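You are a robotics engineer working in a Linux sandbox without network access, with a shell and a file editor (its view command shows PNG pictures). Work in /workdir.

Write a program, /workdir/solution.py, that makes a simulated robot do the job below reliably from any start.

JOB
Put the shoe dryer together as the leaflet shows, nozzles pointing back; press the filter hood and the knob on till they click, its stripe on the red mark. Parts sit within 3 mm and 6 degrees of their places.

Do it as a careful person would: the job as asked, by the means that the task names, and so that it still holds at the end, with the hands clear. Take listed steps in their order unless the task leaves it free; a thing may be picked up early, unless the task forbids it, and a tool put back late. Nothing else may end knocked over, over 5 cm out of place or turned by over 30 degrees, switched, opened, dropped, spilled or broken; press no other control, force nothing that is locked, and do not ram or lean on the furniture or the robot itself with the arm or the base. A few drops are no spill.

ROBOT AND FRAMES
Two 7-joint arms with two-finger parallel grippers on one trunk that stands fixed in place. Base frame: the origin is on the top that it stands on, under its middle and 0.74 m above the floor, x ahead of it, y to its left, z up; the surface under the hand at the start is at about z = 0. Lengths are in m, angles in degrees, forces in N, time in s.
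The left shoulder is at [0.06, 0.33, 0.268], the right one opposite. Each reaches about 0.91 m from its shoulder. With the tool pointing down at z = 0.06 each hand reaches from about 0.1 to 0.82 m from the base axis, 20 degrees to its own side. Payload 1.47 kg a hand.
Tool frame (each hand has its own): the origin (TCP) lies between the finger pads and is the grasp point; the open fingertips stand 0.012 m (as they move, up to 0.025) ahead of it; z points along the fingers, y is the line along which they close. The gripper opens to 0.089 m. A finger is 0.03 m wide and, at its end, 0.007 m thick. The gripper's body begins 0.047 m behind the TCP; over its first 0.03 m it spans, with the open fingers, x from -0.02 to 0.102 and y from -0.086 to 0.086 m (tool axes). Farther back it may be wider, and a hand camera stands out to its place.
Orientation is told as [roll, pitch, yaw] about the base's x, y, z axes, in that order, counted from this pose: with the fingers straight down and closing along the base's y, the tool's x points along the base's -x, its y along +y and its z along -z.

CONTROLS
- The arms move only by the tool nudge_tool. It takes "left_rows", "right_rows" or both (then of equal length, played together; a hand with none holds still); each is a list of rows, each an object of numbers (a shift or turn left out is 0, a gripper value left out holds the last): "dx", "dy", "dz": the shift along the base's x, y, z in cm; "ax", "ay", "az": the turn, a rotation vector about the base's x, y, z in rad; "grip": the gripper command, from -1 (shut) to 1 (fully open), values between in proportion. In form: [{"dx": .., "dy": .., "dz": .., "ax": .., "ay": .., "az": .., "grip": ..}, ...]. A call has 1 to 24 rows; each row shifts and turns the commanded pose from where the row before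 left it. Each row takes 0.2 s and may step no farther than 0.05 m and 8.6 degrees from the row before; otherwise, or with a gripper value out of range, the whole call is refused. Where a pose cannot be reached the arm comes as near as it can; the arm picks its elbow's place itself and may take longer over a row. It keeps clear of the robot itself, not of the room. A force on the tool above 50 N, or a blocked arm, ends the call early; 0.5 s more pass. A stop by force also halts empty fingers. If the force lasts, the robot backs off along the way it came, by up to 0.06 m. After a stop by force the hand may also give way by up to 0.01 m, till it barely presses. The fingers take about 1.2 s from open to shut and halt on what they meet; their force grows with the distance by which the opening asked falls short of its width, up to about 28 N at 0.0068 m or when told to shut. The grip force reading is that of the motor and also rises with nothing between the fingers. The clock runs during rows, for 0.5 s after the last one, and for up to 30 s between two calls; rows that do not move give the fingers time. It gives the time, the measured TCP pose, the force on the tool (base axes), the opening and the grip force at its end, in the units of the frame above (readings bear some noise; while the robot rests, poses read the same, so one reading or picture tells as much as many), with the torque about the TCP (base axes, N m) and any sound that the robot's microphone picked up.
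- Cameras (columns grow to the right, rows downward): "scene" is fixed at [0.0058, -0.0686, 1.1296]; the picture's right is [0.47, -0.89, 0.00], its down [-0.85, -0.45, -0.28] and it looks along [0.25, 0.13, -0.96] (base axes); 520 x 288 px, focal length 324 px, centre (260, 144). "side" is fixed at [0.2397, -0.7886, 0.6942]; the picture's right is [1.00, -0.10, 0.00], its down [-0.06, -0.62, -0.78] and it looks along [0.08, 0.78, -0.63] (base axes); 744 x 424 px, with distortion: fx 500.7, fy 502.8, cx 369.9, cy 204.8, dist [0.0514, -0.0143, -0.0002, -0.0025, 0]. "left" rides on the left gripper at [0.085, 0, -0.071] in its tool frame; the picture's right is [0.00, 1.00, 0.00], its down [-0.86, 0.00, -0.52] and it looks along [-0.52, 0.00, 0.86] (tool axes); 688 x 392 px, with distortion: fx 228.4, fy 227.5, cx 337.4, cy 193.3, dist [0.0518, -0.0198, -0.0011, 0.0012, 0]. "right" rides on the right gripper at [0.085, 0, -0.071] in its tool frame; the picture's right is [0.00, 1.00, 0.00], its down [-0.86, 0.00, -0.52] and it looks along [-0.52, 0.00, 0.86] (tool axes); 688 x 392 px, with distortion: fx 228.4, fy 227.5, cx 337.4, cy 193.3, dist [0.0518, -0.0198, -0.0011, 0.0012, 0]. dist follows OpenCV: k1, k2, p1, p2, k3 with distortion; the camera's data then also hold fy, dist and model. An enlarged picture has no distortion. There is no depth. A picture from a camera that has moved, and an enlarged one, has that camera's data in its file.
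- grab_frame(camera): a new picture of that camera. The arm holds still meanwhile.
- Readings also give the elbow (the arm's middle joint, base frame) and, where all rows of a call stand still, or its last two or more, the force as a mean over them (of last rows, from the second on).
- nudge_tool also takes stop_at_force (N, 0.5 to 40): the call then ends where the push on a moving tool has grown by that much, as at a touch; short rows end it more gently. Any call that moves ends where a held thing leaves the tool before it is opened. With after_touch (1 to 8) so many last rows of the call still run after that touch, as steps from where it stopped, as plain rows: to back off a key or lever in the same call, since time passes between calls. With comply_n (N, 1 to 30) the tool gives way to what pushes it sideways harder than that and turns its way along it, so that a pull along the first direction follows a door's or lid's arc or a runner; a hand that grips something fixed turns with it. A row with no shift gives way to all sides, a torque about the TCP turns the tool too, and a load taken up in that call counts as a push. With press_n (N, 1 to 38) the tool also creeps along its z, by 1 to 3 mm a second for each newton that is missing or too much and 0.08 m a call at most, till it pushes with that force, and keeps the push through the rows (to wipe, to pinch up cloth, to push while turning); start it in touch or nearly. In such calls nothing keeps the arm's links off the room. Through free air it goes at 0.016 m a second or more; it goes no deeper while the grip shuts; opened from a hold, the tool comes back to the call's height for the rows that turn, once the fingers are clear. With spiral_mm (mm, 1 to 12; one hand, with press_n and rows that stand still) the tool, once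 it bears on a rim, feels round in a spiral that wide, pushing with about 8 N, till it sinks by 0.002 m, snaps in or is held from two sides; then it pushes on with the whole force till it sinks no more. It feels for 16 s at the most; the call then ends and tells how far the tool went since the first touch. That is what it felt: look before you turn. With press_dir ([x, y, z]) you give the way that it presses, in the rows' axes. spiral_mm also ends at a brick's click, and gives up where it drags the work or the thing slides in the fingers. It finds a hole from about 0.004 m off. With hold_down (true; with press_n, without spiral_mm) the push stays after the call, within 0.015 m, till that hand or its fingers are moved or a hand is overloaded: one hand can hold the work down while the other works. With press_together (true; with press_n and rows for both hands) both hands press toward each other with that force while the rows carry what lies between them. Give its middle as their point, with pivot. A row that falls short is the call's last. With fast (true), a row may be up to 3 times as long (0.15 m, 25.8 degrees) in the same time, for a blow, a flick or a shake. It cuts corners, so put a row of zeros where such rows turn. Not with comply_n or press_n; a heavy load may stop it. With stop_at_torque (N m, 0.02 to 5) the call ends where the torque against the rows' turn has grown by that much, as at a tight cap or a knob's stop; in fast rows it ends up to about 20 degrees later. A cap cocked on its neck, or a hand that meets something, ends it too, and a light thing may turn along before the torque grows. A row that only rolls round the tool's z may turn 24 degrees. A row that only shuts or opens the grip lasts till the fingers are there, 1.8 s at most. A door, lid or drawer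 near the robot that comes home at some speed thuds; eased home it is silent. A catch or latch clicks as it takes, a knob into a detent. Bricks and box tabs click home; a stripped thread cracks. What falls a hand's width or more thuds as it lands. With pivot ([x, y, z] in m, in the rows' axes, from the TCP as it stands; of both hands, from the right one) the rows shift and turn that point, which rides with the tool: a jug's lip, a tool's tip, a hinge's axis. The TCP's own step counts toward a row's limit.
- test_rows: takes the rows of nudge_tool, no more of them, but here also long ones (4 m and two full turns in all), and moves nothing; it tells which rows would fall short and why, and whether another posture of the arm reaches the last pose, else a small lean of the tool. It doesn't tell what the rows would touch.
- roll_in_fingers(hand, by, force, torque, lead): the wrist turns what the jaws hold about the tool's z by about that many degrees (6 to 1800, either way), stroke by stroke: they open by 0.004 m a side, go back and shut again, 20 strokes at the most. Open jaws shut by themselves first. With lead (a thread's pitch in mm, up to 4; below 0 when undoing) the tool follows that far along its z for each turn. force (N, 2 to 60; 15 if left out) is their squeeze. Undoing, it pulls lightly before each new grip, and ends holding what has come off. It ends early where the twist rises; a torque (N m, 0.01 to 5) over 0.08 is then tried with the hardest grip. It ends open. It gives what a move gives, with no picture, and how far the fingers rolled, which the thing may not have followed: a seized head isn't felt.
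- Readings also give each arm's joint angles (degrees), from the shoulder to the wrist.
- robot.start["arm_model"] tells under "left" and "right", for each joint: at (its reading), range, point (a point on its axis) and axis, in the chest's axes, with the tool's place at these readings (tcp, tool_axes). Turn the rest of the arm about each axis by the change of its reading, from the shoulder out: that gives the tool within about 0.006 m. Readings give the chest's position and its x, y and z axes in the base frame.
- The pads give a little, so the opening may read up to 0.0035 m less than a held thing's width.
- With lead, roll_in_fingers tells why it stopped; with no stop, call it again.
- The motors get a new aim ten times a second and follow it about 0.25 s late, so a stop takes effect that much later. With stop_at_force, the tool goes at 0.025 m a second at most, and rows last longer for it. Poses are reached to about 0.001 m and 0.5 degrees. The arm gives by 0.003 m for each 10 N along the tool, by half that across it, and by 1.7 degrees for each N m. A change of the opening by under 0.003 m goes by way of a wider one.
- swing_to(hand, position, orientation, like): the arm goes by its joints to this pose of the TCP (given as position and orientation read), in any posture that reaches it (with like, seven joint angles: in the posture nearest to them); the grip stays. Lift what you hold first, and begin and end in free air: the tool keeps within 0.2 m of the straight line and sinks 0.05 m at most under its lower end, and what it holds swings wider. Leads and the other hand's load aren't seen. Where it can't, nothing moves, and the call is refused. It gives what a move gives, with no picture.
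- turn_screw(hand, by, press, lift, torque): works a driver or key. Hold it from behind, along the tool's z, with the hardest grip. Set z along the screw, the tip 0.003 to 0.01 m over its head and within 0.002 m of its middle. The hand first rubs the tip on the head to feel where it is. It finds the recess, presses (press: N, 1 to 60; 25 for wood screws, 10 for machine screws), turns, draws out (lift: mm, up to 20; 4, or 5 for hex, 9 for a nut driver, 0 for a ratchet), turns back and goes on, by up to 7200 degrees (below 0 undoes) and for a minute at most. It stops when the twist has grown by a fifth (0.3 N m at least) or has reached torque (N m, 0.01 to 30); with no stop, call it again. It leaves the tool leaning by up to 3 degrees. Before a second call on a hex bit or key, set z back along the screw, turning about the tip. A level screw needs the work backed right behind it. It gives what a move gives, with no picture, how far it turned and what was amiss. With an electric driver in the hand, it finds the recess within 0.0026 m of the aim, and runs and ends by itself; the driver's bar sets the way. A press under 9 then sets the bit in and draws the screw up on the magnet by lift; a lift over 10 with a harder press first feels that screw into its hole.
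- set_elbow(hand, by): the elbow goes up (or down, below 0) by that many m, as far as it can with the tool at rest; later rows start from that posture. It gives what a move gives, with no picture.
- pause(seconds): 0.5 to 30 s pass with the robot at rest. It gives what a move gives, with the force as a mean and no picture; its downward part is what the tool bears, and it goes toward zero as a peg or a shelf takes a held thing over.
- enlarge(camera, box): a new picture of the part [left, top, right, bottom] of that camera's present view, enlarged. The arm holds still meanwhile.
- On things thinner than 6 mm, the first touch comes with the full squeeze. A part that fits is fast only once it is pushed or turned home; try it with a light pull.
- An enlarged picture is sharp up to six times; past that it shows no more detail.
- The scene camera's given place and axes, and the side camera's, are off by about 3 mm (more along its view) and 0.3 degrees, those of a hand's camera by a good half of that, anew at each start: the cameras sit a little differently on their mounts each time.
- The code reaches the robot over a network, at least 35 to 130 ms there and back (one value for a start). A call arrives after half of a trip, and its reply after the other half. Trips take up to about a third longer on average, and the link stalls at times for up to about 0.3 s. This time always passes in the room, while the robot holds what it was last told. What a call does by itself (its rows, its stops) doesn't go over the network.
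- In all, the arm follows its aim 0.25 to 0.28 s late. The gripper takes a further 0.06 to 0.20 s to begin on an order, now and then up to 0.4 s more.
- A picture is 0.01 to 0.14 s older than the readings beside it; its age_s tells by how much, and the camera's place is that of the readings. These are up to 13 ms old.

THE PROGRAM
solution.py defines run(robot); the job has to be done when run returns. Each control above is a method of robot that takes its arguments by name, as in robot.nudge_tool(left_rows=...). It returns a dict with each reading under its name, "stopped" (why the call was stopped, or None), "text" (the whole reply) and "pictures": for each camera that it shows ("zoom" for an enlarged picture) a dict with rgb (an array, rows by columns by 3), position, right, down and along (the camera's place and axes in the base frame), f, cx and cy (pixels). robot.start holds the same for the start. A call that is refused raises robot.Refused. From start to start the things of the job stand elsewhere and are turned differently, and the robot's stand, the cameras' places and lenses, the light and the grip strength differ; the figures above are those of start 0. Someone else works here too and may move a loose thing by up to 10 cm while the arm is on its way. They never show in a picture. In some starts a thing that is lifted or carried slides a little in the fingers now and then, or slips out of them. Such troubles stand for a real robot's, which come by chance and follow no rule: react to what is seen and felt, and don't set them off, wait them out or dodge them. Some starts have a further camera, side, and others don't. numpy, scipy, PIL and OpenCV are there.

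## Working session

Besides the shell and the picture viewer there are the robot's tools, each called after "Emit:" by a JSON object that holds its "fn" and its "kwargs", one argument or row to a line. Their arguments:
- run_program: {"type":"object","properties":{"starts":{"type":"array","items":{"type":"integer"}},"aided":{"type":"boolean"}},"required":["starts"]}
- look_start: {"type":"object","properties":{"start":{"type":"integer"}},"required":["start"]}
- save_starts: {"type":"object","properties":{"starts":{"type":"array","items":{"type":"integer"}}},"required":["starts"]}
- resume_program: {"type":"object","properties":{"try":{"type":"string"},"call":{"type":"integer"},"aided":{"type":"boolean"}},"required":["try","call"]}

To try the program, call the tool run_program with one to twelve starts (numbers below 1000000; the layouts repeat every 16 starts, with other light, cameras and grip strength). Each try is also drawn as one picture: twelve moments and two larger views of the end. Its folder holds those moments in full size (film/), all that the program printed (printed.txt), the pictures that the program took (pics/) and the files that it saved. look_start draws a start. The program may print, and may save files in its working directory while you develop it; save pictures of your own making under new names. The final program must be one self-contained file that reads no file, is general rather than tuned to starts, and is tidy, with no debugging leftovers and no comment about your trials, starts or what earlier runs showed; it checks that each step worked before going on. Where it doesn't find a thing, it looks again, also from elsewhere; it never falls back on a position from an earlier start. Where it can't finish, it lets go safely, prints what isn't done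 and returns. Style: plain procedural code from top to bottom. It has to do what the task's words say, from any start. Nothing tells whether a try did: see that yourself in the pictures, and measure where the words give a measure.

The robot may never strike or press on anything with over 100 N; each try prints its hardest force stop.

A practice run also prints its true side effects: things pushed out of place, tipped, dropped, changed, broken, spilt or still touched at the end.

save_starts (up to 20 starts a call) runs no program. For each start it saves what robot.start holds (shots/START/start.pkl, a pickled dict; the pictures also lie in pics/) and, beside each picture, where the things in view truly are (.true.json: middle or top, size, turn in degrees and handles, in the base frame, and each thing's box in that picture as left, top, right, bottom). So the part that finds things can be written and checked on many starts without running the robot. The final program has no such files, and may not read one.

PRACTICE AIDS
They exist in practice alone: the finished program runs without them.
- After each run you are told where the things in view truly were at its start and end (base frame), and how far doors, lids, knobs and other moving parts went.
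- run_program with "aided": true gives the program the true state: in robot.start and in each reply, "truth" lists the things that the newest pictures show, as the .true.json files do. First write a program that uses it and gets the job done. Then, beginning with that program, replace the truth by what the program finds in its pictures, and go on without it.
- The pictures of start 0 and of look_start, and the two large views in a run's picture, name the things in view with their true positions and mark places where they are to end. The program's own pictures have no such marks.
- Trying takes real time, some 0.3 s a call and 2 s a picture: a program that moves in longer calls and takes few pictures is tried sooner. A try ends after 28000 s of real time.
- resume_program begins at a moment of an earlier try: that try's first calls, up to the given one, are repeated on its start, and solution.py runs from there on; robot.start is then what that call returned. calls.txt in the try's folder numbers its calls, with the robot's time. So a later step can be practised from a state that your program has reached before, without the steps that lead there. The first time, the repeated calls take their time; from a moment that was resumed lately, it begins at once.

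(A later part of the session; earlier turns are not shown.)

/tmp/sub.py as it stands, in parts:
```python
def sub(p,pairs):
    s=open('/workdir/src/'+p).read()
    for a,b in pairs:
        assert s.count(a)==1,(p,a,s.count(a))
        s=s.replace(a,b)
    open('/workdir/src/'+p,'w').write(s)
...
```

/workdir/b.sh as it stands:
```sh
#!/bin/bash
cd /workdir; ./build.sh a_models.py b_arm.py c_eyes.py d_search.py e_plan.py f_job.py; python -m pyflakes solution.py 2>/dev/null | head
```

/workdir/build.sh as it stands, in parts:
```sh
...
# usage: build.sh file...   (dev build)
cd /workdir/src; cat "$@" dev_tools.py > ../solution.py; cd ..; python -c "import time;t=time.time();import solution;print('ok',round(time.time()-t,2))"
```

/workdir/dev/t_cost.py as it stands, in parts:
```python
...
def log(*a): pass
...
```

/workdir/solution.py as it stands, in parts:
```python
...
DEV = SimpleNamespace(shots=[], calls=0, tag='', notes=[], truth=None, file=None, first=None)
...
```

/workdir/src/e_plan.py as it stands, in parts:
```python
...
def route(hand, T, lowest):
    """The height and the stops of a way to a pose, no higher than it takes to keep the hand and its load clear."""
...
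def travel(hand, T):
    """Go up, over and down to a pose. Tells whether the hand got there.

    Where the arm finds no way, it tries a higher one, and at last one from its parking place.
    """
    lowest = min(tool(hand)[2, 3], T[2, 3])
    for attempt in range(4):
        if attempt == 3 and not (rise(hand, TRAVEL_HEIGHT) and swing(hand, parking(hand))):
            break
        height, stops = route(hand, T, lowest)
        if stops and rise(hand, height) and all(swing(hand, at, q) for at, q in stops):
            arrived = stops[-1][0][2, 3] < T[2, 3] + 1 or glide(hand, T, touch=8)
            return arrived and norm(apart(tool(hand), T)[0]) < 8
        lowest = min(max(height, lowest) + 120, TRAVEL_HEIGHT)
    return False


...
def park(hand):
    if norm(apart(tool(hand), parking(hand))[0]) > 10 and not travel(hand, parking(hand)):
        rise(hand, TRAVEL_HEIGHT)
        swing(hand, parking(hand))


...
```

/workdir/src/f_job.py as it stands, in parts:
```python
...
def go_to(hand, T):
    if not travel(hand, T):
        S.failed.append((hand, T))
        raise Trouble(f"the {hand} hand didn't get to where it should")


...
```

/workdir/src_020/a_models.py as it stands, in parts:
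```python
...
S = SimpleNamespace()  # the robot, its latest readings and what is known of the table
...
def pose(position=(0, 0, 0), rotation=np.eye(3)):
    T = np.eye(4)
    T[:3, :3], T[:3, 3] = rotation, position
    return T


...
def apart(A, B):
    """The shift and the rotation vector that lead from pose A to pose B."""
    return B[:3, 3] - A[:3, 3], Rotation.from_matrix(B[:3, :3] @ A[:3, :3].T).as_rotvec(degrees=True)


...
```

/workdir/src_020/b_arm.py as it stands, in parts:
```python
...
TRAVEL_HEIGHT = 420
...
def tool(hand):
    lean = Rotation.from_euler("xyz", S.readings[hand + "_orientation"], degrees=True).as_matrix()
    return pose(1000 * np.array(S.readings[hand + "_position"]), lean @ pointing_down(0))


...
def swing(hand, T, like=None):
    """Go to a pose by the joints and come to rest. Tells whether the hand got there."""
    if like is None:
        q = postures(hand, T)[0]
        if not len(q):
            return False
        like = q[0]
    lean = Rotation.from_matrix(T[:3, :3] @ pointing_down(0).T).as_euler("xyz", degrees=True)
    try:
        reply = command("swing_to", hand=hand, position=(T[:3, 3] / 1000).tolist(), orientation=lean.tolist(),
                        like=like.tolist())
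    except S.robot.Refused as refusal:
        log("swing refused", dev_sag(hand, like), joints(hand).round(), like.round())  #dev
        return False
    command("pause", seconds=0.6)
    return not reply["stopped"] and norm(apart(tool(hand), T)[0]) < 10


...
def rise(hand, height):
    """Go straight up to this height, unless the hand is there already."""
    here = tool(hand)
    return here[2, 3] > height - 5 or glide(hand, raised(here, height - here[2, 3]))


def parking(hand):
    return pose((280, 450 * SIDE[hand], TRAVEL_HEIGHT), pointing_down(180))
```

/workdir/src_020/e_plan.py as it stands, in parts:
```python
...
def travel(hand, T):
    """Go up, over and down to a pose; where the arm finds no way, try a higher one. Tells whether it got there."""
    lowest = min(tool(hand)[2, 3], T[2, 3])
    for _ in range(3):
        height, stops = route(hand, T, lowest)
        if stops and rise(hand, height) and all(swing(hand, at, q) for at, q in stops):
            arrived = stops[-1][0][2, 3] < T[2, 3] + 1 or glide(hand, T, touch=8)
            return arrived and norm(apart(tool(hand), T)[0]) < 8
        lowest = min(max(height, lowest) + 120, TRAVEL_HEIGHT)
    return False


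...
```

```bash
cd /workdir/dev; python - <<'E'
from sub import *
sub('e_plan.py',[
('''    """Go up, over and down to a pose. Tells whether the hand got there.

    Where the arm finds no way, it tries a higher one, and at last one from its parking place.
    """
    lowest = min(tool(hand)[2, 3], T[2, 3])
    for attempt in range(4):
        if attempt == 3 and not (rise(hand, TRAVEL_HEIGHT) and swing(hand, parking(hand))):
            break
        height, stops = route(hand, T, lowest)
''','''    """Go up, over and down to a pose; where the arm finds no way, try a higher one. Tells whether it got there."""
    lowest = min(tool(hand)[2, 3], T[2, 3])
    for _ in range(3):
        height, stops = route(hand, T, lowest)
''')])
sub('f_job.py',[
('''    if not travel(hand, T):
        S.failed.append((hand, T))
''','''    arrived = travel(hand, T)
    if not arrived and norm(apart(tool(hand), T)[0][:2]) > 20:  # the arm found no way from where it was
        park(hand)
        arrived = travel(hand, T)
    if not arrived:
        S.failed.append((hand, T))
''')])
E
cd ..; cat > final.sh <<'E'
#!/bin/bash
# final build: the six source files without their #dev lines
cd /workdir/src; cat a_models.py b_arm.py c_eyes.py d_search.py e_plan.py f_job.py | grep -v '#dev$' > ../solution.py; cd ..
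python - <<'P'
import re
s=open('/workdir/solution.py').read()
s=s.replace('except S.robot.Refused as refusal:','except S.robot.Refused:')
s=re.sub(r'\n{4,}','\n\n\n',s).rstrip('\n')+'\n'
open('/workdir/solution.py','w').write(s)
P
python -m pyflakes solution.py; python -c "import solution"; wc solution.py; awk 'length>130' solution.py | wc -l; grep -n -i "dev\b\|DEV\.\|log(" solution.py | grep -v np.log
E
chmod +x final.sh; ./final.sh; ./b.sh; cd dev; python t_cost.py 020_start15; python t_plan.py 15 1 12
```

```text
 1525  9889 74922 solution.py
2
ok 0.24
020_start15 nozzle [475. 214.] now 36.9 left 0 later inf crowd 36.4 strain 0.1 share 0.014 [552. 211.  88.] 72.0
020_start15 filter hood [205. 572.] now 34.6 left -10 later 34.6 crowd 30.1 strain 1.0 share 0.001 [205. 620. 110.] 170.0
15 VIA-zzle:l14/0 lter:l2/-10 hood:l5/0 idge:r0/0 knob:r0/0 long:l0/0 long:r0/0 shor:r0/0 shor:l0/0 zzle:l4/0 zzle:l2/-10 zzle:l0/0 zzle:r4/-10 28
1 lter:l2/0 hood:l11/-30 idge:l0/0 knob:r8/30 long:l0/0 long:r0/0 shor:r0/0 shor:l10/20 zzle:l2/10 zzle:l9/20 zzle:l0/0 zzle:r5/-20 28
12 lter:l0/0 hood:l8/-10 idge:l2/-10 knob:r1/-10 long:l1/0 long:r1/0 shor:r2/-10 shor:l0/0 zzle:l10/-20 zzle:l0/0 zzle:l1/0 zzle:r5/-10 28
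python3.13: No module named pyflakes
```

```bash
cd /workdir; ./final.sh 2>/dev/null; awk 'length>130' solution.py
```

```text
 1525  9889 74922 solution.py
2
    goals = [S.base.pose @ place @ level(0, 0, 0, yaw) for place in next(places for other, places in open_steps() if other is kind)
    for views in ([], [(220, 560, 430, 120, 10), (430, 480, 430, 220, 10), (S.wall - 220, 230, 450, 140, 0), (260, 170, 430, 150, 10)]):
```

Emit:
{"fn": "run_program", "kwargs": {
  "starts": [32,33,34,35,36,37]
}}

```text
start 32: the program ran to its end; ended at 899 s after 512 calls; force stops 0; side effects: none; picture: runs/021_start32/film.png
truly, at the start (base frame, m): shoe dryer base middle [0.27, 0.039, 0.038], turned 135.0 degrees; short air tube middle [0.331, 0.279, 0.045], turned 39.0 degrees; shoe nozzle middle [0.377, 0.424, 0.043], turned 105.0 degrees; long air tube middle [0.322, 0.501, 0.07], turned -103.0 degrees; shoe nozzle middle [0.426, 0.329, 0.043], turned 77.0 degrees; long air tube middle [0.505, -0.238, 0.07], turned -133.0 degrees; shoe nozzle middle [0.267, -0.193, 0.043], turned -116.0 degrees; short air tube middle [0.299, -0.372, 0.045], turned 24.0 degrees; shoe nozzle middle [0.358, -0.229, 0.043], turned -179.0 degrees; air filter middle [0.173, 0.251, 0.01], turned 164.0 degrees; scent cartridge middle [0.244, -0.266, 0.02], turned 31.0 degrees; filter hood middle [0.636, 0.42, 0.013], turned -82.0 degrees; timer knob middle [0.552, -0.307, 0.009], turned 179.0 degrees; leaflet middle [0.62, 0.091, 0.133], turned -91.0 degrees; new brush middle [0.41, -0.465, 0.063], turned 0.0 degrees
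truly, at the end (base frame, m): shoe dryer base middle [0.271, 0.039, 0.038], turned 135.0 degrees; short air tube middle [0.159, 0.094, 0.101], turned 135.0 degrees; shoe nozzle middle [0.255, -0.031, 0.224], turned 135.0 degrees; long air tube middle [0.27, -0.017, 0.126], turned 136.0 degrees; shoe nozzle middle [0.201, 0.023, 0.224], turned 135.0 degrees; long air tube middle [0.215, 0.038, 0.126], turned 135.0 degrees; shoe nozzle middle [0.311, -0.086, 0.174], turned 134.0 degrees; short air tube middle [0.325, -0.071, 0.101], turned -45.0 degrees; shoe nozzle middle [0.145, 0.079, 0.174], turned 135.0 degrees; air filter middle [0.362, 0.006, 0.066], turned 135.0 degrees; scent cartridge middle [0.292, 0.077, 0.076], turned -131.0 degrees; filter hood middle [0.363, 0.007, 0.069], turned -45.0 degrees; timer knob middle [0.233, 0.136, 0.065], turned 135.0 degrees; end cap middle [0.285, -0.61, 0.095], turned 90.0 degrees; shaft spacer middle [0.285, -0.63, 0.095], turned 90.0 degrees; new brush middle [0.41, -0.465, 0.063], turned 0.0 degrees

start 33: the program ran to its end; ended at 878 s after 507 calls; force stops 0; side effects: none; picture: runs/021_start33/film.png
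truly, at the start (base frame, m): shoe dryer base middle [0.173, 0.075, 0.038], turned 98.0 degrees; short air tube middle [0.457, 0.515, 0.045], turned -158.0 degrees; shoe nozzle middle [0.406, 0.402, 0.043], turned 64.0 degrees; long air tube middle [0.304, 0.582, 0.07], turned 148.0 degrees; shoe nozzle middle [0.255, 0.406, 0.043], turned -60.0 degrees; long air tube middle [0.308, -0.163, 0.07], turned 37.0 degrees; shoe nozzle middle [0.369, -0.044, 0.043], turned 125.0 degrees; short air tube middle [0.411, -0.149, 0.045], turned 28.0 degrees; shoe nozzle middle [0.331, -0.261, 0.043], turned 152.0 degrees; air filter middle [0.222, 0.516, 0.01], turned 106.0 degrees; scent cartridge middle [0.337, 0.134, 0.02], turned 138.0 degrees; filter hood middle [0.025, 0.456, 0.013], turned -33.0 degrees; timer knob middle [0.021, -0.132, 0.009], turned -166.0 degrees; wall brush middle [0.086, 0.835, 0.096], turned -90.0 degrees; wall brush middle [0.011, 0.835, 0.096], turned -90.0 degrees; lint filter middle [0.166, 0.835, 0.096], turned -90.0 degrees
truly, at the end (base frame, m): shoe dryer base middle [0.173, 0.075, 0.038], turned 98.0 degrees; short air tube middle [0.117, 0.185, 0.101], turned -81.0 degrees; shoe nozzle middle [0.108, 0.105, 0.224], turned 97.0 degrees; long air tube middle [0.128, 0.108, 0.126], turned -82.0 degrees; shoe nozzle middle [0.131, -0.049, 0.174], turned 98.0 degrees; long air tube middle [0.14, 0.031, 0.126], turned 98.0 degrees; shoe nozzle middle [0.097, 0.182, 0.174], turned 99.0 degrees; short air tube middle [0.151, -0.047, 0.101], turned -82.0 degrees; shoe nozzle middle [0.119, 0.028, 0.224], turned 98.0 degrees; air filter middle [0.227, -0.006, 0.066], turned 98.0 degrees; scent cartridge middle [0.214, 0.093, 0.076],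 turned 144.0 degrees; filter hood middle [0.227, -0.006, 0.069], turned 98.0 degrees; timer knob middle [0.201, 0.175, 0.065], turned 98.0 degrees; end cap middle [0.185, -0.51, 0.095], turned 90.0 degrees; shaft spacer middle [0.185, -0.53, 0.095], turned 90.0 degrees; worn brush middle [0.185, -0.556, 0.095], turned -90.0 degrees

start 34: the program ran to its end; ended at 871 s after 497 calls; force stops 0; side effects: none; picture: runs/021_start34/film.png
truly, at the start (base frame, m): shoe dryer base middle [0.35, -0.005, 0.038], turned -90.0 degrees; short air tube middle [0.188, 0.327, 0.045], turned -155.0 degrees; shoe nozzle middle [0.413, 0.348, 0.043], turned -51.0 degrees; long air tube middle [0.52, 0.312, 0.07], turned 88.0 degrees; shoe nozzle middle [0.323, 0.236, 0.043], turned -84.0 degrees; long air tube middle [0.406, -0.302, 0.07], turned -160.0 degrees; shoe nozzle middle [0.166, -0.235, 0.043], turned 141.0 degrees; short air tube middle [0.498, -0.402, 0.045], turned -34.0 degrees; shoe nozzle middle [0.315, -0.398, 0.043], turned 131.0 degrees; air filter middle [0.133, 0.226, 0.01], turned -122.0 degrees; scent cartridge middle [0.469, -0.014, 0.02], turned -96.0 degrees; filter hood middle [0.112, 0.008, 0.013], turned 117.0 degrees; timer knob middle [0.216, -0.067, 0.009], turned 34.0 degrees; leaflet middle [0.615, -0.001, 0.133], turned -85.0 degrees
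truly, at the end (base frame, m): shoe dryer base middle [0.35, -0.005, 0.038], turned -90.0 degrees; short air tube middle [0.39, 0.112, 0.101], turned -90.0 degrees; shoe nozzle middle [0.41, -0.045, 0.224], turned -90.0 degrees; long air tube middle [0.39, 0.034, 0.126], turned -90.0 degrees; shoe nozzle middle [0.411, 0.112, 0.174], turned -90.0 degrees; long air tube middle [0.39, -0.045, 0.126], turned 91.0 degrees; shoe nozzle middle [0.411, -0.122, 0.174], turned -90.0 degrees; short air tube middle [0.39, -0.122, 0.101], turned -90.0 degrees; shoe nozzle middle [0.411, 0.034, 0.224], turned -90.0 degrees; air filter middle [0.308, 0.083, 0.066], turned -90.0 degrees; scent cartridge middle [0.308, -0.018, 0.076], turned 49.0 degrees; filter hood middle [0.308, 0.083, 0.069], turned 90.0 degrees; timer knob middle [0.308, -0.1, 0.065], turned -90.0 degrees; new brush middle [0.41, -0.515, 0.063], turned 0.0 degrees; end cap middle [0.285, -0.66, 0.095], turned 90.0 degrees; shaft spacer middle [0.285, -0.68, 0.095], turned 90.0 degrees

start 35: the program ran to its end; ended at 861 s after 488 calls; force stops 0; side effects: none; picture: runs/021_start35/film.png
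truly, at the start (base frame, m): shoe dryer base middle [0.375, 0.022, 0.038], turned -98.0 degrees; short air tube middle [0.325, 0.324, 0.045], turned 175.0 degrees; shoe nozzle middle [0.418, 0.43, 0.043], turned 43.0 degrees; long air tube middle [0.444, 0.255, 0.07], turned 1.0 degrees; shoe nozzle middle [0.33, 0.232, 0.043], turned -80.0 degrees; long air tube middle [0.527, -0.208, 0.07], turned -57.0 degrees; shoe nozzle middle [0.352, -0.272, 0.043], turned -155.0 degrees; short air tube middle [0.244, -0.243, 0.045], turned 141.0 degrees; shoe nozzle middle [0.488, -0.304, 0.043], turned 55.0 degrees; air filter middle [0.209, 0.073, 0.01], turned 121.0 degrees; scent cartridge middle [0.383, -0.404, 0.02], turned -138.0 degrees; filter hood middle [0.193, 0.398, 0.013], turned -134.0 degrees; timer knob middle [0.227, -0.371, 0.009], turned 85.0 degrees; new brush middle [0.41, -0.515, 0.063], turned 0.0 degrees; leaflet middle [0.628, 0.077, 0.133], turned -93.0 degrees; wheel cradle middle [0.41, -0.515, 0.013], turned -90.0 degrees
truly, at the end (base frame, m): shoe dryer base middle [0.375, 0.022, 0.038], turned -98.0 degrees; short air tube middle [0.43, 0.132, 0.101], turned -98.0 degrees; shoe nozzle middle [0.429, -0.025, 0.224], turned -99.0 degrees; long air tube middle [0.409, -0.022, 0.126], turned 82.0 degrees; shoe nozzle middle [0.45, 0.129, 0.174], turned -99.0 degrees; long air tube middle [0.419, 0.055, 0.126], turned 82.0 degrees; shoe nozzle middle [0.44, 0.052, 0.224], turned -98.0 degrees; short air tube middle [0.398, -0.1, 0.101], turned 82.0 degrees; shoe nozzle middle [0.419, -0.103, 0.174], turned -97.0 degrees; air filter middle [0.345, 0.114, 0.066], turned 82.0 degrees; scent cartridge middle [0.332, 0.016, 0.076], turned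 -95.0 degrees; filter hood middle [0.345, 0.115, 0.069], turned -98.0 degrees; timer knob middle [0.32, -0.067, 0.065], turned -98.0 degrees; new brush middle [0.41, -0.515, 0.063], turned 0.0 degrees; end cap middle [0.285, -0.66, 0.095], turned 90.0 degrees; shaft spacer middle [0.285, -0.68, 0.095], turned 90.0 degrees

start 36: the program ran to its end; ended at 1378 s after 787 calls; force stops 0; side effects: none; picture: runs/021_start36/film.png
truly, at the start (base frame, m): shoe dryer base middle [0.38, -0.01, 0.038], turned -86.0 degrees; short air tube middle [0.487, 0.274, 0.045], turned -164.0 degrees; shoe nozzle middle [0.394, 0.368, 0.043], turned 45.0 degrees; long air tube middle [0.408, 0.229, 0.07], turned -27.0 degrees; shoe nozzle middle [0.242, 0.231, 0.043], turned -156.0 degrees; long air tube middle [0.193, -0.234, 0.07], turned 143.0 degrees; shoe nozzle middle [0.402, -0.284, 0.043], turned 67.0 degrees; short air tube middle [0.421, -0.423, 0.045], turned 175.0 degrees; shoe nozzle middle [0.27, -0.405, 0.043], turned 48.0 degrees; air filter middle [0.172, -0.016, 0.01], turned 10.0 degrees; scent cartridge middle [0.59, -0.283, 0.02], turned -117.0 degrees; filter hood middle [0.222, 0.095, 0.013], turned 114.0 degrees; timer knob middle [0.172, -0.104, 0.009], turned -174.0 degrees; new brush middle [0.41, -0.515, 0.063], turned 0.0 degrees; leaflet middle [0.629, 0.016, 0.133], turned -90.0 degrees; wheel cradle middle [0.41, -0.515, 0.013], turned -90.0 degrees
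truly, at the end (base frame, m): shoe dryer base middle [0.38, -0.01, 0.038], turned -86.0 degrees; short air tube middle [0.411, 0.11, 0.101], turned 95.0 degrees; shoe nozzle middle [0.444, -0.044, 0.224], turned -86.0 degrees; long air tube middle [0.423, -0.046, 0.126], turned 94.0 degrees; shoe nozzle middle [0.432, 0.112, 0.174], turned -85.0 degrees; long air tube middle [0.417, 0.032, 0.126], turned -86.0 degrees; shoe nozzle middle [0.437, 0.033, 0.224], turned -86.0 degrees; short air tube middle [0.428, -0.124, 0.101], turned -86.0 degrees; shoe nozzle middle [0.449, -0.122, 0.174], turned -86.0 degrees; air filter middle [0.331, 0.075, 0.066], turned -86.0 degrees; scent cartridge middle [0.339, -0.024, 0.076], turned 116.0 degrees; filter hood middle [0.332, 0.075, 0.069], turned -86.0 degrees; timer knob middle [0.345, -0.107, 0.065], turned -85.0 degrees; new brush middle [0.41, -0.515, 0.063], turned 0.0 degrees; end cap middle [0.285, -0.66, 0.095], turned 90.0 degrees; shaft spacer middle [0.285, -0.68, 0.095], turned 90.0 degrees
Trouble: the cartridge slipped from the fingers
Trouble: the right hand didn't get to where it should
Trouble: the long tube slipped from the fingers

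start 37: the program ran to its end; ended at 1111 s after 639 calls; force stops 0; side effects: none; picture: runs/021_start37/film.png
truly, at the start (base frame, m): shoe dryer base middle [0.338, -0.077, 0.038], turned -91.0 degrees; short air tube middle [0.386, 0.349, 0.045], turned -50.0 degrees; shoe nozzle middle [0.355, 0.214, 0.043], turned 112.0 degrees; long air tube middle [0.483, 0.037, 0.07], turned -74.0 degrees; shoe nozzle middle [0.397, 0.123, 0.043], turned -98.0 degrees; long air tube middle [0.065, -0.445, 0.07], turned 156.0 degrees; shoe nozzle middle [0.274, -0.319, 0.043], turned -30.0 degrees; short air tube middle [0.542, -0.472, 0.045], turned 29.0 degrees; shoe nozzle middle [0.242, -0.445, 0.043], turned 68.0 degrees; air filter middle [0.513, 0.217, 0.01], turned -97.0 degrees; scent cartridge middle [0.185, -0.145, 0.02], turned -175.0 degrees; filter hood middle [0.237, 0.31, 0.013], turned 98.0 degrees; timer knob middle [0.192, -0.27, 0.009], turned 4.0 degrees; leaflet middle [0.639, -0.07, 0.133], turned -91.0 degrees
truly, at the end (base frame, m): shoe dryer base middle [0.338, -0.077, 0.038], turned -91.0 degrees; short air tube middle [0.381, 0.039, 0.101], turned 89.0 degrees; shoe nozzle middle [0.399, -0.039, 0.224], turned -91.0 degrees; long air tube middle [0.377, -0.117, 0.126], turned 88.0 degrees; shoe nozzle middle [0.398, -0.118, 0.224], turned -92.0 degrees; long air tube middle [0.379, -0.039, 0.126], turned -91.0 degrees; shoe nozzle middle [0.396, -0.196, 0.174], turned -91.0 degrees; short air tube middle [0.375, -0.195, 0.101], turned 89.0 degrees; shoe nozzle middle [0.402, 0.039, 0.174], turned -90.0 degrees; air filter middle [0.297, 0.012, 0.066], turned 89.0 degrees; scent cartridge middle [0.295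, -0.088, 0.076], turned -123.0 degrees; filter hood middle [0.298, 0.012, 0.069], turned 88.0 degrees; timer knob middle [0.294, -0.171, 0.065], turned -92.0 degrees; lint filter middle [0.266, 0.585, 0.096], turned -90.0 degrees; wall brush middle [0.336, 0.585, 0.096], turned -90.0 degrees; wall brush middle [0.186, 0.585, 0.096], turned -90.0 degrees
Trouble: the nozzle slipped from the fingers
```

View /workdir/runs/021_start36/film.png

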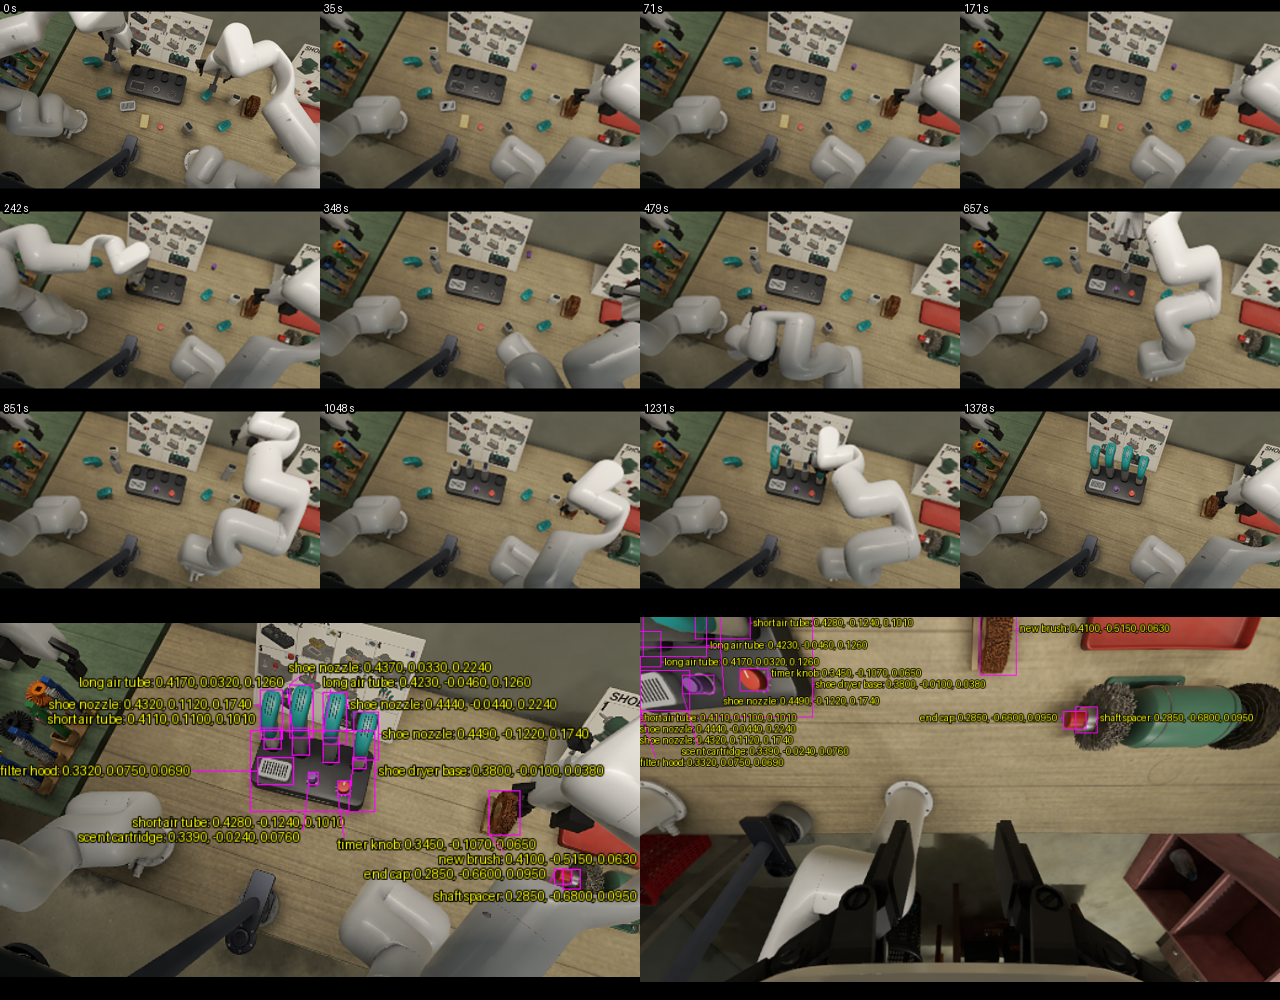

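```bash
cd /workdir; ls runs/021_start36 runs/021_start36/film | head -30; cat runs/021_start36/printed.txt; head -5 runs/021_start36/calls.txt; grep -c . runs/021_start36/calls.txt; du -sh runs; df -h . | tail -1
```

```text
runs/021_start36:
calls.txt
film
film.png
pics
printed.txt
solution.py

runs/021_start36/film:
00_0s.png
01_35s.png
02_71s.png
03_171s.png
04_242s.png
05_348s.png
06_479s.png
07_657s.png
08_851s.png
09_1048s.png
10_1231s.png
11_1378s.png
Trouble: the cartridge slipped from the fingers
Trouble: the right hand didn't get to where it should
Trouble: the long tube slipped from the fingers
1 1.8 s nudge_tool
2 3.7 s nudge_tool
3 6.8 s swing_to
4 7.9 s pause
5 11.0 s swing_to
787
2.4G	runs
/dev/vda        252G  3.9G   78G   5% /
```

```bash
cd /workdir; cp solution.py final_021.py; ./b.sh; cat dev/ev.py dev/sm.sh dev/lg.sh
```

```text
ok 0.39
import sys,glob,re,pickle,numpy as np
# summary of runs: anomalies from the log, and true motions of loose things
for d in sorted(glob.glob(f'/workdir/runs/{sys.argv[1]}*'),key=lambda d:int(d.split('start')[1])):
    L=open(d+'/log.txt').read().split('\n')
    print('###',d.split('/')[-1],L[-2][:14])
    cur=''
    for l in L:
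        if '====' in l: cur=l.split('====')[1].split('cost')[0].strip()
        f=l.split('] ',1)[-1]
        odd=any(k in l for k in ('TROUBLE','SLID','refused','blocked','spiral','top press','MISSING','pop','thud','final False','clicked','left the')) or ('stopped' in l and 'touch' not in l) or ('pushed' in l and 'hood' not in cur)
        m=re.search(r'hit (\d+)',l)
        if m and int(m.group(1))>0 and int(l[1:].split()[0])>40: odd=True
        m=re.match(r'(look|check) \[.*?\] ([-\d.]+)',f)
        if m and float(m.group(2))<0.5: odd=True
        m=re.match(r'base \[.*?\] ([-\d.]+)',f)
        if m and float(m.group(1))<0.36: odd=True
        m=re.search(r'E\((-?\d+) (-?\d+) (-?\d+)\|(-?\d+)',l)
        if m and not f.startswith('search') and (max(abs(int(m.group(1))),abs(int(m.group(2))))>2 or abs(int(m.group(4)))>2 and 'cartridge' not in cur): odd=True
        if odd: print('  ',cur[:16].ljust(16),re.sub(r' +',' ',l)[:int(sys.argv[2]) if len(sys.argv)>2 else 150])
#!/bin/bash
# short story of a run
grep -E "====|TROUBLE|INJECTED|found \[|inspect|NO WAY|drag|out of reach|refused|blocked|SLID|passed its limit|left the|thud" /workdir/runs/$1/log.txt | tr -s ' ' | sed 's/np.float64//g; s/ cost / c/; s/ width / w/; s/ lean / l/; s/ final True//; s/ final False/ VIA/' | awk -v a=${2:-0} -v b=${3:-99999} '{c=substr($1,2)+0; if (c>=a && c<=b) print}' | cut -c1-${4:-135}
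#!/bin/bash
# lg.sh run from to
awk -v a=$2 -v b=$3 '{c=substr($1,2)+0; if (c>=a && c<=b) print}' /workdir/runs/$1/log.txt | tr -s ' ' | cut -c1-${4:-170}
```

Emit:
{"fn": "run_program", "kwargs": {
  "starts": [36,38,39,40,41,42,43,44],
  "aided": true
}}

```text
start 36: the program ran to its end; ended at 867 s after 512 calls; force stops 0; side effects: none; picture: runs/022_start36/film.png
truly, at the start (base frame, m): shoe dryer base middle [0.38, -0.01, 0.038], turned -86.0 degrees; short air tube middle [0.487, 0.274, 0.045], turned -164.0 degrees; shoe nozzle middle [0.394, 0.368, 0.043], turned 45.0 degrees; long air tube middle [0.408, 0.229, 0.07], turned -27.0 degrees; shoe nozzle middle [0.242, 0.231, 0.043], turned -156.0 degrees; long air tube middle [0.193, -0.234, 0.07], turned 143.0 degrees; shoe nozzle middle [0.402, -0.284, 0.043], turned 67.0 degrees; short air tube middle [0.421, -0.423, 0.045], turned 175.0 degrees; shoe nozzle middle [0.27, -0.405, 0.043], turned 48.0 degrees; air filter middle [0.172, -0.016, 0.01], turned 10.0 degrees; scent cartridge middle [0.59, -0.283, 0.02], turned -117.0 degrees; filter hood middle [0.222, 0.095, 0.013], turned 114.0 degrees; timer knob middle [0.172, -0.104, 0.009], turned -174.0 degrees; new brush middle [0.41, -0.515, 0.063], turned 0.0 degrees; leaflet middle [0.629, 0.016, 0.133], turned -90.0 degrees; wheel cradle middle [0.41, -0.515, 0.013], turned -90.0 degrees
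truly, at the end (base frame, m): shoe dryer base middle [0.38, -0.01, 0.038], turned -86.0 degrees; short air tube middle [0.412, 0.11, 0.101], turned -86.0 degrees; shoe nozzle middle [0.444, -0.045, 0.224], turned -87.0 degrees; long air tube middle [0.417, 0.032, 0.126], turned 95.0 degrees; shoe nozzle middle [0.433, 0.111, 0.174], turned -86.0 degrees; long air tube middle [0.423, -0.046, 0.126], turned 94.0 degrees; shoe nozzle middle [0.437, 0.034, 0.224], turned -86.0 degrees; short air tube middle [0.429, -0.124, 0.101], turned -86.0 degrees; shoe nozzle middle [0.449, -0.123, 0.174], turned -86.0 degrees; air filter middle [0.332, 0.075, 0.066], turned -86.0 degrees; scent cartridge middle [0.339, -0.024, 0.076], turned 121.0 degrees; filter hood middle [0.332, 0.075, 0.069], turned -86.0 degrees; timer knob middle [0.345, -0.107, 0.065], turned -86.0 degrees; new brush middle [0.41, -0.515, 0.063], turned 0.0 degrees; end cap middle [0.285, -0.66, 0.095], turned 90.0 degrees; shaft spacer middle [0.285, -0.68, 0.095], turned 90.0 degrees

start 38: the program ran to its end; ended at 839 s after 486 calls; force stops 0; side effects: none; picture: runs/022_start38/film.png
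truly, at the start (base frame, m): shoe dryer base middle [0.406, -0.074, 0.038], turned -93.0 degrees; short air tube middle [0.303, 0.195, 0.045], turned -122.0 degrees; shoe nozzle middle [0.42, 0.29, 0.043], turned 99.0 degrees; long air tube middle [0.387, 0.177, 0.07], turned -108.0 degrees; shoe nozzle middle [0.564, 0.19, 0.043], turned -144.0 degrees; long air tube middle [0.473, -0.344, 0.07], turned 71.0 degrees; shoe nozzle middle [0.365, -0.293, 0.043], turned -96.0 degrees; short air tube middle [0.263, -0.386, 0.045], turned -33.0 degrees; shoe nozzle middle [0.576, -0.412, 0.043], turned -145.0 degrees; air filter middle [0.179, -0.074, 0.01], turned -122.0 degrees; scent cartridge middle [0.206, -0.493, 0.02], turned 120.0 degrees; filter hood middle [0.148, 0.206, 0.013], turned -121.0 degrees; timer knob middle [0.227, -0.198, 0.009], turned -89.0 degrees; leaflet middle [0.628, -0.101, 0.133], turned -90.0 degrees; new brush middle [0.41, -0.615, 0.063], turned 0.0 degrees; wheel cradle middle [0.41, -0.615, 0.013], turned -90.0 degrees
truly, at the end (base frame, m): shoe dryer base middle [0.405, -0.074, 0.038], turned -93.0 degrees; short air tube middle [0.452, 0.041, 0.101], turned -93.0 degrees; shoe nozzle middle [0.468, -0.038, 0.224], turned -92.0 degrees; long air tube middle [0.447, -0.037, 0.126], turned 88.0 degrees; shoe nozzle middle [0.472, 0.039, 0.174], turned -93.0 degrees; long air tube middle [0.443, -0.115, 0.126], turned -93.0 degrees; shoe nozzle middle [0.461, -0.193, 0.174], turned -92.0 degrees; short air tube middle [0.44, -0.193, 0.101], turned -93.0 degrees; shoe nozzle middle [0.464, -0.116, 0.224], turned -93.0 degrees; air filter middle [0.368, 0.016, 0.066], turned 87.0 degrees; scent cartridge middle [0.363, -0.084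, 0.076], turned 99.0 degrees; filter hood middle [0.368, 0.016, 0.069], turned -93.0 degrees; timer knob middle [0.359, -0.167, 0.065], turned -93.0 degrees; lint filter middle [0.266, 0.585, 0.096], turned -90.0 degrees; wall brush middle [0.336, 0.585, 0.096], turned -90.0 degrees; new brush middle [0.41, -0.615, 0.063], turned 0.0 degrees

start 39: the program ran to its end; ended at 798 s after 484 calls; force stops 0; side effects: none; picture: runs/022_start39/film.png
truly, at the start (base frame, m): shoe dryer base middle [0.34, 0.033, 0.038], turned 173.0 degrees; short air tube middle [0.193, 0.278, 0.045], turned -8.0 degrees; shoe nozzle middle [0.109, 0.209, 0.043], turned 95.0 degrees; long air tube middle [0.386, 0.436, 0.07], turned 157.0 degrees; shoe nozzle middle [0.43, 0.32, 0.043], turned 153.0 degrees; long air tube middle [0.598, -0.209, 0.07], turned 134.0 degrees; shoe nozzle middle [0.43, -0.199, 0.043], turned 177.0 degrees; short air tube middle [0.354, -0.149, 0.045], turned -109.0 degrees; shoe nozzle middle [0.311, -0.308, 0.043], turned -174.0 degrees; air filter middle [0.429, 0.214, 0.01], turned 158.0 degrees; scent cartridge middle [0.275, -0.149, 0.02], turned 36.0 degrees; filter hood middle [0.3, 0.38, 0.013], turned 84.0 degrees; timer knob middle [0.162, -0.178, 0.009], turned -26.0 degrees; leaflet middle [0.629, 0.077, 0.133], turned -92.0 degrees
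truly, at the end (base frame, m): shoe dryer base middle [0.34, 0.033, 0.038], turned 173.0 degrees; short air tube middle [0.219, 0.008, 0.101], turned 173.0 degrees; shoe nozzle middle [0.216, -0.012, 0.174], turned 174.0 degrees; long air tube middle [0.296, -0.002, 0.126], turned 173.0 degrees; shoe nozzle middle [0.371, -0.032, 0.224], turned 172.0 degrees; long air tube middle [0.374, -0.012, 0.126], turned 172.0 degrees; shoe nozzle middle [0.449, -0.042, 0.174], turned 173.0 degrees; short air tube middle [0.451, -0.022, 0.101], turned 173.0 degrees; shoe nozzle middle [0.294, -0.022, 0.224], turned 173.0 degrees; air filter middle [0.432, 0.064, 0.066], turned 173.0 degrees; scent cartridge middle [0.334, 0.076, 0.076], turned 143.0 degrees; filter hood middle [0.432, 0.063, 0.069], turned 173.0 degrees; timer knob middle [0.251, 0.086, 0.065], turned 173.0 degrees; end cap middle [0.285, -0.61, 0.095], turned 90.0 degrees; shaft spacer middle [0.285, -0.63, 0.095], turned 90.0 degrees; new brush middle [0.41, -0.465, 0.063], turned 0.0 degrees

start 40: the program ran to its end; ended at 913 s after 533 calls; force stops 0; side effects: none; picture: runs/022_start40/film.png
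truly, at the start (base frame, m): shoe dryer base middle [0.358, 0.001, 0.038], turned -92.0 degrees; short air tube middle [0.488, 0.066, 0.045], turned 59.0 degrees; shoe nozzle middle [0.437, 0.361, 0.043], turned 82.0 degrees; long air tube middle [0.498, 0.246, 0.07], turned 128.0 degrees; shoe nozzle middle [0.294, 0.318, 0.043], turned 119.0 degrees; long air tube middle [0.083, -0.038, 0.07], turned -176.0 degrees; shoe nozzle middle [0.172, -0.003, 0.043], turned -101.0 degrees; short air tube middle [0.226, -0.24, 0.045], turned 89.0 degrees; shoe nozzle middle [0.32, -0.268, 0.043], turned 22.0 degrees; air filter middle [0.167, 0.184, 0.01], turned -3.0 degrees; scent cartridge middle [0.224, -0.065, 0.02], turned 8.0 degrees; filter hood middle [0.209, 0.427, 0.013], turned -131.0 degrees; timer knob middle [0.499, -0.151, 0.009], turned -25.0 degrees; leaflet middle [0.642, 0.009, 0.133], turned -91.0 degrees
truly, at the end (base frame, m): shoe dryer base middle [0.358, 0.001, 0.038], turned -92.0 degrees; short air tube middle [0.401, 0.117, 0.101], turned -92.0 degrees; shoe nozzle middle [0.419, 0.039, 0.224], turned -92.0 degrees; long air tube middle [0.396, -0.039, 0.126], turned 89.0 degrees; shoe nozzle middle [0.416, -0.118, 0.174], turned -91.0 degrees; long air tube middle [0.399, 0.039, 0.126], turned -91.0 degrees; shoe nozzle middle [0.422, 0.116, 0.174], turned -92.0 degrees; short air tube middle [0.395, -0.117, 0.101], turned -91.0 degrees; shoe nozzle middle [0.417, -0.04, 0.224], turned -90.0 degrees; air filter middle [0.318, 0.09, 0.066], turned -92.0 degrees; scent cartridge middle [0.316, -0.01, 0.076], turned 58.0 degrees; filter hood middle [0.318, 0.09, 0.069], turned -91.0 degrees; timer knob middle [0.313, -0.093, 0.065],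 turned -91.0 degrees; new brush middle [0.41, -0.515, 0.063], turned 0.0 degrees; end cap middle [0.285, -0.66, 0.095], turned 90.0 degrees; shaft spacer middle [0.285, -0.68, 0.095], turned 90.0 degrees

start 41: the program ran to its end; ended at 801 s after 476 calls; force stops 0; side effects: none; picture: runs/022_start41/film.png
truly, at the start (base frame, m): shoe dryer base middle [0.35, 0.045, 0.038], turned -90.0 degrees; short air tube middle [0.48, 0.292, 0.045], turned -12.0 degrees; shoe nozzle middle [0.379, 0.394, 0.043], turned 123.0 degrees; long air tube middle [0.487, 0.182, 0.07], turned 9.0 degrees; shoe nozzle middle [0.165, 0.205, 0.043], turned 99.0 degrees; long air tube middle [0.322, -0.163, 0.07], turned -133.0 degrees; shoe nozzle middle [0.177, 0.117, 0.043], turned -89.0 degrees; short air tube middle [0.341, -0.39, 0.045], turned 103.0 degrees; shoe nozzle middle [0.513, -0.295, 0.043], turned -179.0 degrees; air filter middle [0.342, 0.278, 0.01], turned -68.0 degrees; scent cartridge middle [0.391, -0.225, 0.02], turned 94.0 degrees; filter hood middle [0.263, 0.257, 0.013], turned -92.0 degrees; timer knob middle [0.194, -0.209, 0.009], turned 155.0 degrees; leaflet middle [0.639, 0.072, 0.133], turned -89.0 degrees
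truly, at the end (base frame, m): shoe dryer base middle [0.35, 0.045, 0.038], turned -90.0 degrees; short air tube middle [0.39, 0.162, 0.101], turned -90.0 degrees; shoe nozzle middle [0.41, 0.006, 0.224], turned -90.0 degrees; long air tube middle [0.39, 0.084, 0.126], turned -90.0 degrees; shoe nozzle middle [0.41, 0.162, 0.174], turned -90.0 degrees; long air tube middle [0.39, 0.006, 0.126], turned 89.0 degrees; shoe nozzle middle [0.411, -0.072, 0.174], turned -90.0 degrees; short air tube middle [0.39, -0.072, 0.101], turned -90.0 degrees; shoe nozzle middle [0.41, 0.084, 0.224], turned -91.0 degrees; air filter middle [0.308, 0.133, 0.066], turned 90.0 degrees; scent cartridge middle [0.308, 0.032, 0.076], turned -64.0 degrees; filter hood middle [0.308, 0.133, 0.069], turned 90.0 degrees; timer knob middle [0.308, -0.05, 0.065], turned -90.0 degrees; end cap middle [0.285, -0.61, 0.095], turned 90.0 degrees; shaft spacer middle [0.285, -0.63, 0.095], turned 90.0 degrees; new brush middle [0.41, -0.465, 0.063], turned 0.0 degrees

start 42: the program ran to its end; ended at 838 s after 494 calls; force stops 0; side effects: none; picture: runs/022_start42/film.png
truly, at the start (base frame, m): shoe dryer base middle [0.335, -0.006, 0.038], turned -79.0 degrees; short air tube middle [0.176, 0.405, 0.045], turned -133.0 degrees; shoe nozzle middle [0.158, 0.207, 0.043], turned -88.0 degrees; long air tube middle [0.489, 0.108, 0.07], turned 22.0 degrees; shoe nozzle middle [0.291, 0.268, 0.043], turned -98.0 degrees; long air tube middle [0.524, -0.246, 0.07], turned -65.0 degrees; shoe nozzle middle [0.097, -0.202, 0.043], turned 158.0 degrees; short air tube middle [0.426, -0.228, 0.045], turned 87.0 degrees; shoe nozzle middle [0.311, -0.321, 0.043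], turned -118.0 degrees; air filter middle [0.136, -0.073, 0.01], turned -73.0 degrees; scent cartridge middle [0.138, 0.017, 0.02], turned -158.0 degrees; filter hood middle [0.544, 0.346, 0.013], turned -98.0 degrees; timer knob middle [0.465, -0.378, 0.009], turned 82.0 degrees; leaflet middle [0.63, 0.037, 0.133], turned -90.0 degrees; new brush middle [0.41, -0.515, 0.063], turned 0.0 degrees; wheel cradle middle [0.41, -0.515, 0.013], turned -90.0 degrees
truly, at the end (base frame, m): shoe dryer base middle [0.335, -0.006, 0.038], turned -79.0 degrees; short air tube middle [0.353, 0.116, 0.101], turned -79.0 degrees; shoe nozzle middle [0.373, 0.12, 0.174], turned -79.0 degrees; long air tube middle [0.367, 0.04, 0.126], turned -80.0 degrees; shoe nozzle middle [0.388, 0.043, 0.224], turned -80.0 degrees; long air tube middle [0.381, -0.037, 0.126], turned 100.0 degrees; shoe nozzle middle [0.416, -0.11, 0.174], turned -80.0 degrees; short air tube middle [0.396, -0.114, 0.101], turned 101.0 degrees; shoe nozzle middle [0.401, -0.034, 0.224], turned -80.0 degrees; air filter middle [0.278, 0.072, 0.066], turned -80.0 degrees; scent cartridge middle [0.296, -0.026, 0.076], turned 140.0 degrees; filter hood middle [0.278, 0.072, 0.069], turned 101.0 degrees; timer knob middle [0.311, -0.107, 0.065], turned -79.0 degrees; new brush middle [0.41, -0.515, 0.063], turned 0.0 degrees; end cap middle [0.285, -0.66, 0.095], turned 90.0 degrees; shaft spacer middle [0.285, -0.68, 0.095], turned 90.0 degrees

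start 43: the program ran to its end; ended at 905 s after 514 calls; force stops 0; side effects: none; picture: runs/022_start43/film.png
truly, at the start (base frame, m): shoe dryer base middle [0.226, 0.06, 0.038], turned 134.0 degrees; short air tube middle [0.446, 0.177, 0.045], turned 103.0 degrees; shoe nozzle middle [0.134, 0.497, 0.043], turned 23.0 degrees; long air tube middle [0.45, 0.085, 0.07], turned -170.0 degrees; shoe nozzle middle [0.318, 0.338, 0.043], turned 9.0 degrees; long air tube middle [0.282, -0.188, 0.07], turned 155.0 degrees; shoe nozzle middle [0.446, -0.008, 0.043], turned -177.0 degrees; short air tube middle [0.566, -0.155, 0.045], turned 14.0 degrees; shoe nozzle middle [0.385, -0.239, 0.043], turned 23.0 degrees; air filter middle [0.209, 0.353, 0.01], turned -60.0 degrees; scent cartridge middle [0.203, -0.187, 0.02], turned -121.0 degrees; filter hood middle [0.528, 0.453, 0.013], turned -6.0 degrees; timer knob middle [0.307, -0.313, 0.009], turned 138.0 degrees; new brush middle [0.41, -0.415, 0.063], turned 0.0 degrees; leaflet middle [0.629, 0.11, 0.133], turned -88.0 degrees; wheel cradle middle [0.41, -0.415, 0.013], turned -90.0 degrees
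truly, at the end (base frame, m): shoe dryer base middle [0.226, 0.06, 0.038], turned 134.0 degrees; short air tube middle [0.278, -0.052, 0.101], turned 133.0 degrees; shoe nozzle middle [0.101, 0.103, 0.174], turned 134.0 degrees; long air tube middle [0.224, 0.005, 0.126], turned 133.0 degrees; shoe nozzle middle [0.155, 0.047, 0.224], turned 134.0 degrees; long air tube middle [0.17, 0.061, 0.126], turned 133.0 degrees; shoe nozzle middle [0.263, -0.066, 0.174], turned 133.0 degrees; short air tube middle [0.116, 0.117, 0.101], turned 134.0 degrees; shoe nozzle middle [0.21, -0.009, 0.224], turned 133.0 degrees; air filter middle [0.317, 0.026, 0.066], turned 134.0 degrees; scent cartridge middle [0.249, 0.098, 0.076], turned 148.0 degrees; filter hood middle [0.317, 0.026, 0.069], turned -46.0 degrees; timer knob middle [0.191, 0.158, 0.065], turned 134.0 degrees; end cap middle [0.285, -0.56, 0.095], turned 90.0 degrees; shaft spacer middle [0.285, -0.58, 0.095], turned 90.0 degrees; worn brush middle [0.285, -0.606, 0.095], turned -90.0 degrees

start 44: the program ran to its end; ended at 876 s after 500 calls; force stops 0; side effects: none; picture: runs/022_start44/film.png
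truly, at the start (base frame, m): shoe dryer base middle [0.343, 0.108, 0.038], turned -15.0 degrees; short air tube middle [0.463, 0.503, 0.045], turned -28.0 degrees; shoe nozzle middle [0.349, 0.329, 0.043], turned -8.0 degrees; long air tube middle [0.261, 0.397, 0.07], turned 3.0 degrees; shoe nozzle middle [0.205, 0.309, 0.043], turned -91.0 degrees; long air tube middle [0.477, -0.202, 0.07], turned 18.0 degrees; shoe nozzle middle [0.367, -0.125, 0.043], turned -16.0 degrees; short air tube middle [0.174, -0.178, 0.045], turned -108.0 degrees; shoe nozzle middle [0.316, -0.283, 0.043], turned 168.0 degrees; air filter middle [0.455, 0.309, 0.01], turned -27.0 degrees; scent cartridge middle [0.109, 0.049, 0.02], turned 5.0 degrees; filter hood middle [0.092, 0.505, 0.013], turned 67.0 degrees; timer knob middle [0.576, -0.137, 0.009], turned 2.0 degrees; leaflet middle [0.637, 0.109, 0.133], turned -92.0 degrees
truly, at the end (base frame, m): shoe dryer base middle [0.343, 0.108, 0.038], turned -15.0 degrees; short air tube middle [0.241, 0.178, 0.101], turned -15.0 degrees; shoe nozzle middle [0.472, 0.135, 0.174], turned -14.0 degrees; long air tube middle [0.391, 0.137, 0.126], turned -16.0 degrees; shoe nozzle middle [0.247, 0.198, 0.174], turned -16.0 degrees; long air tube middle [0.316, 0.157, 0.126], turned -17.0 degrees; shoe nozzle middle [0.397, 0.156, 0.224], turned -16.0 degrees; short air tube middle [0.467, 0.116, 0.101], turned 165.0 degrees; shoe nozzle middle [0.322, 0.176, 0.224], turned -17.0 degrees; air filter middle [0.248, 0.091, 0.066], turned 164.0 degrees; scent cartridge middle [0.343, 0.064, 0.076], turned 12.0 degrees; filter hood middle [0.247, 0.091, 0.069], turned -15.0 degrees; timer knob middle [0.424, 0.042, 0.065], turned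 -15.0 degrees; end cap middle [0.285, -0.56, 0.095], turned 90.0 degrees; shaft spacer middle [0.285, -0.58, 0.095], turned 90.0 degrees; worn brush middle [0.285, -0.606, 0.095], turned -90.0 degrees
```

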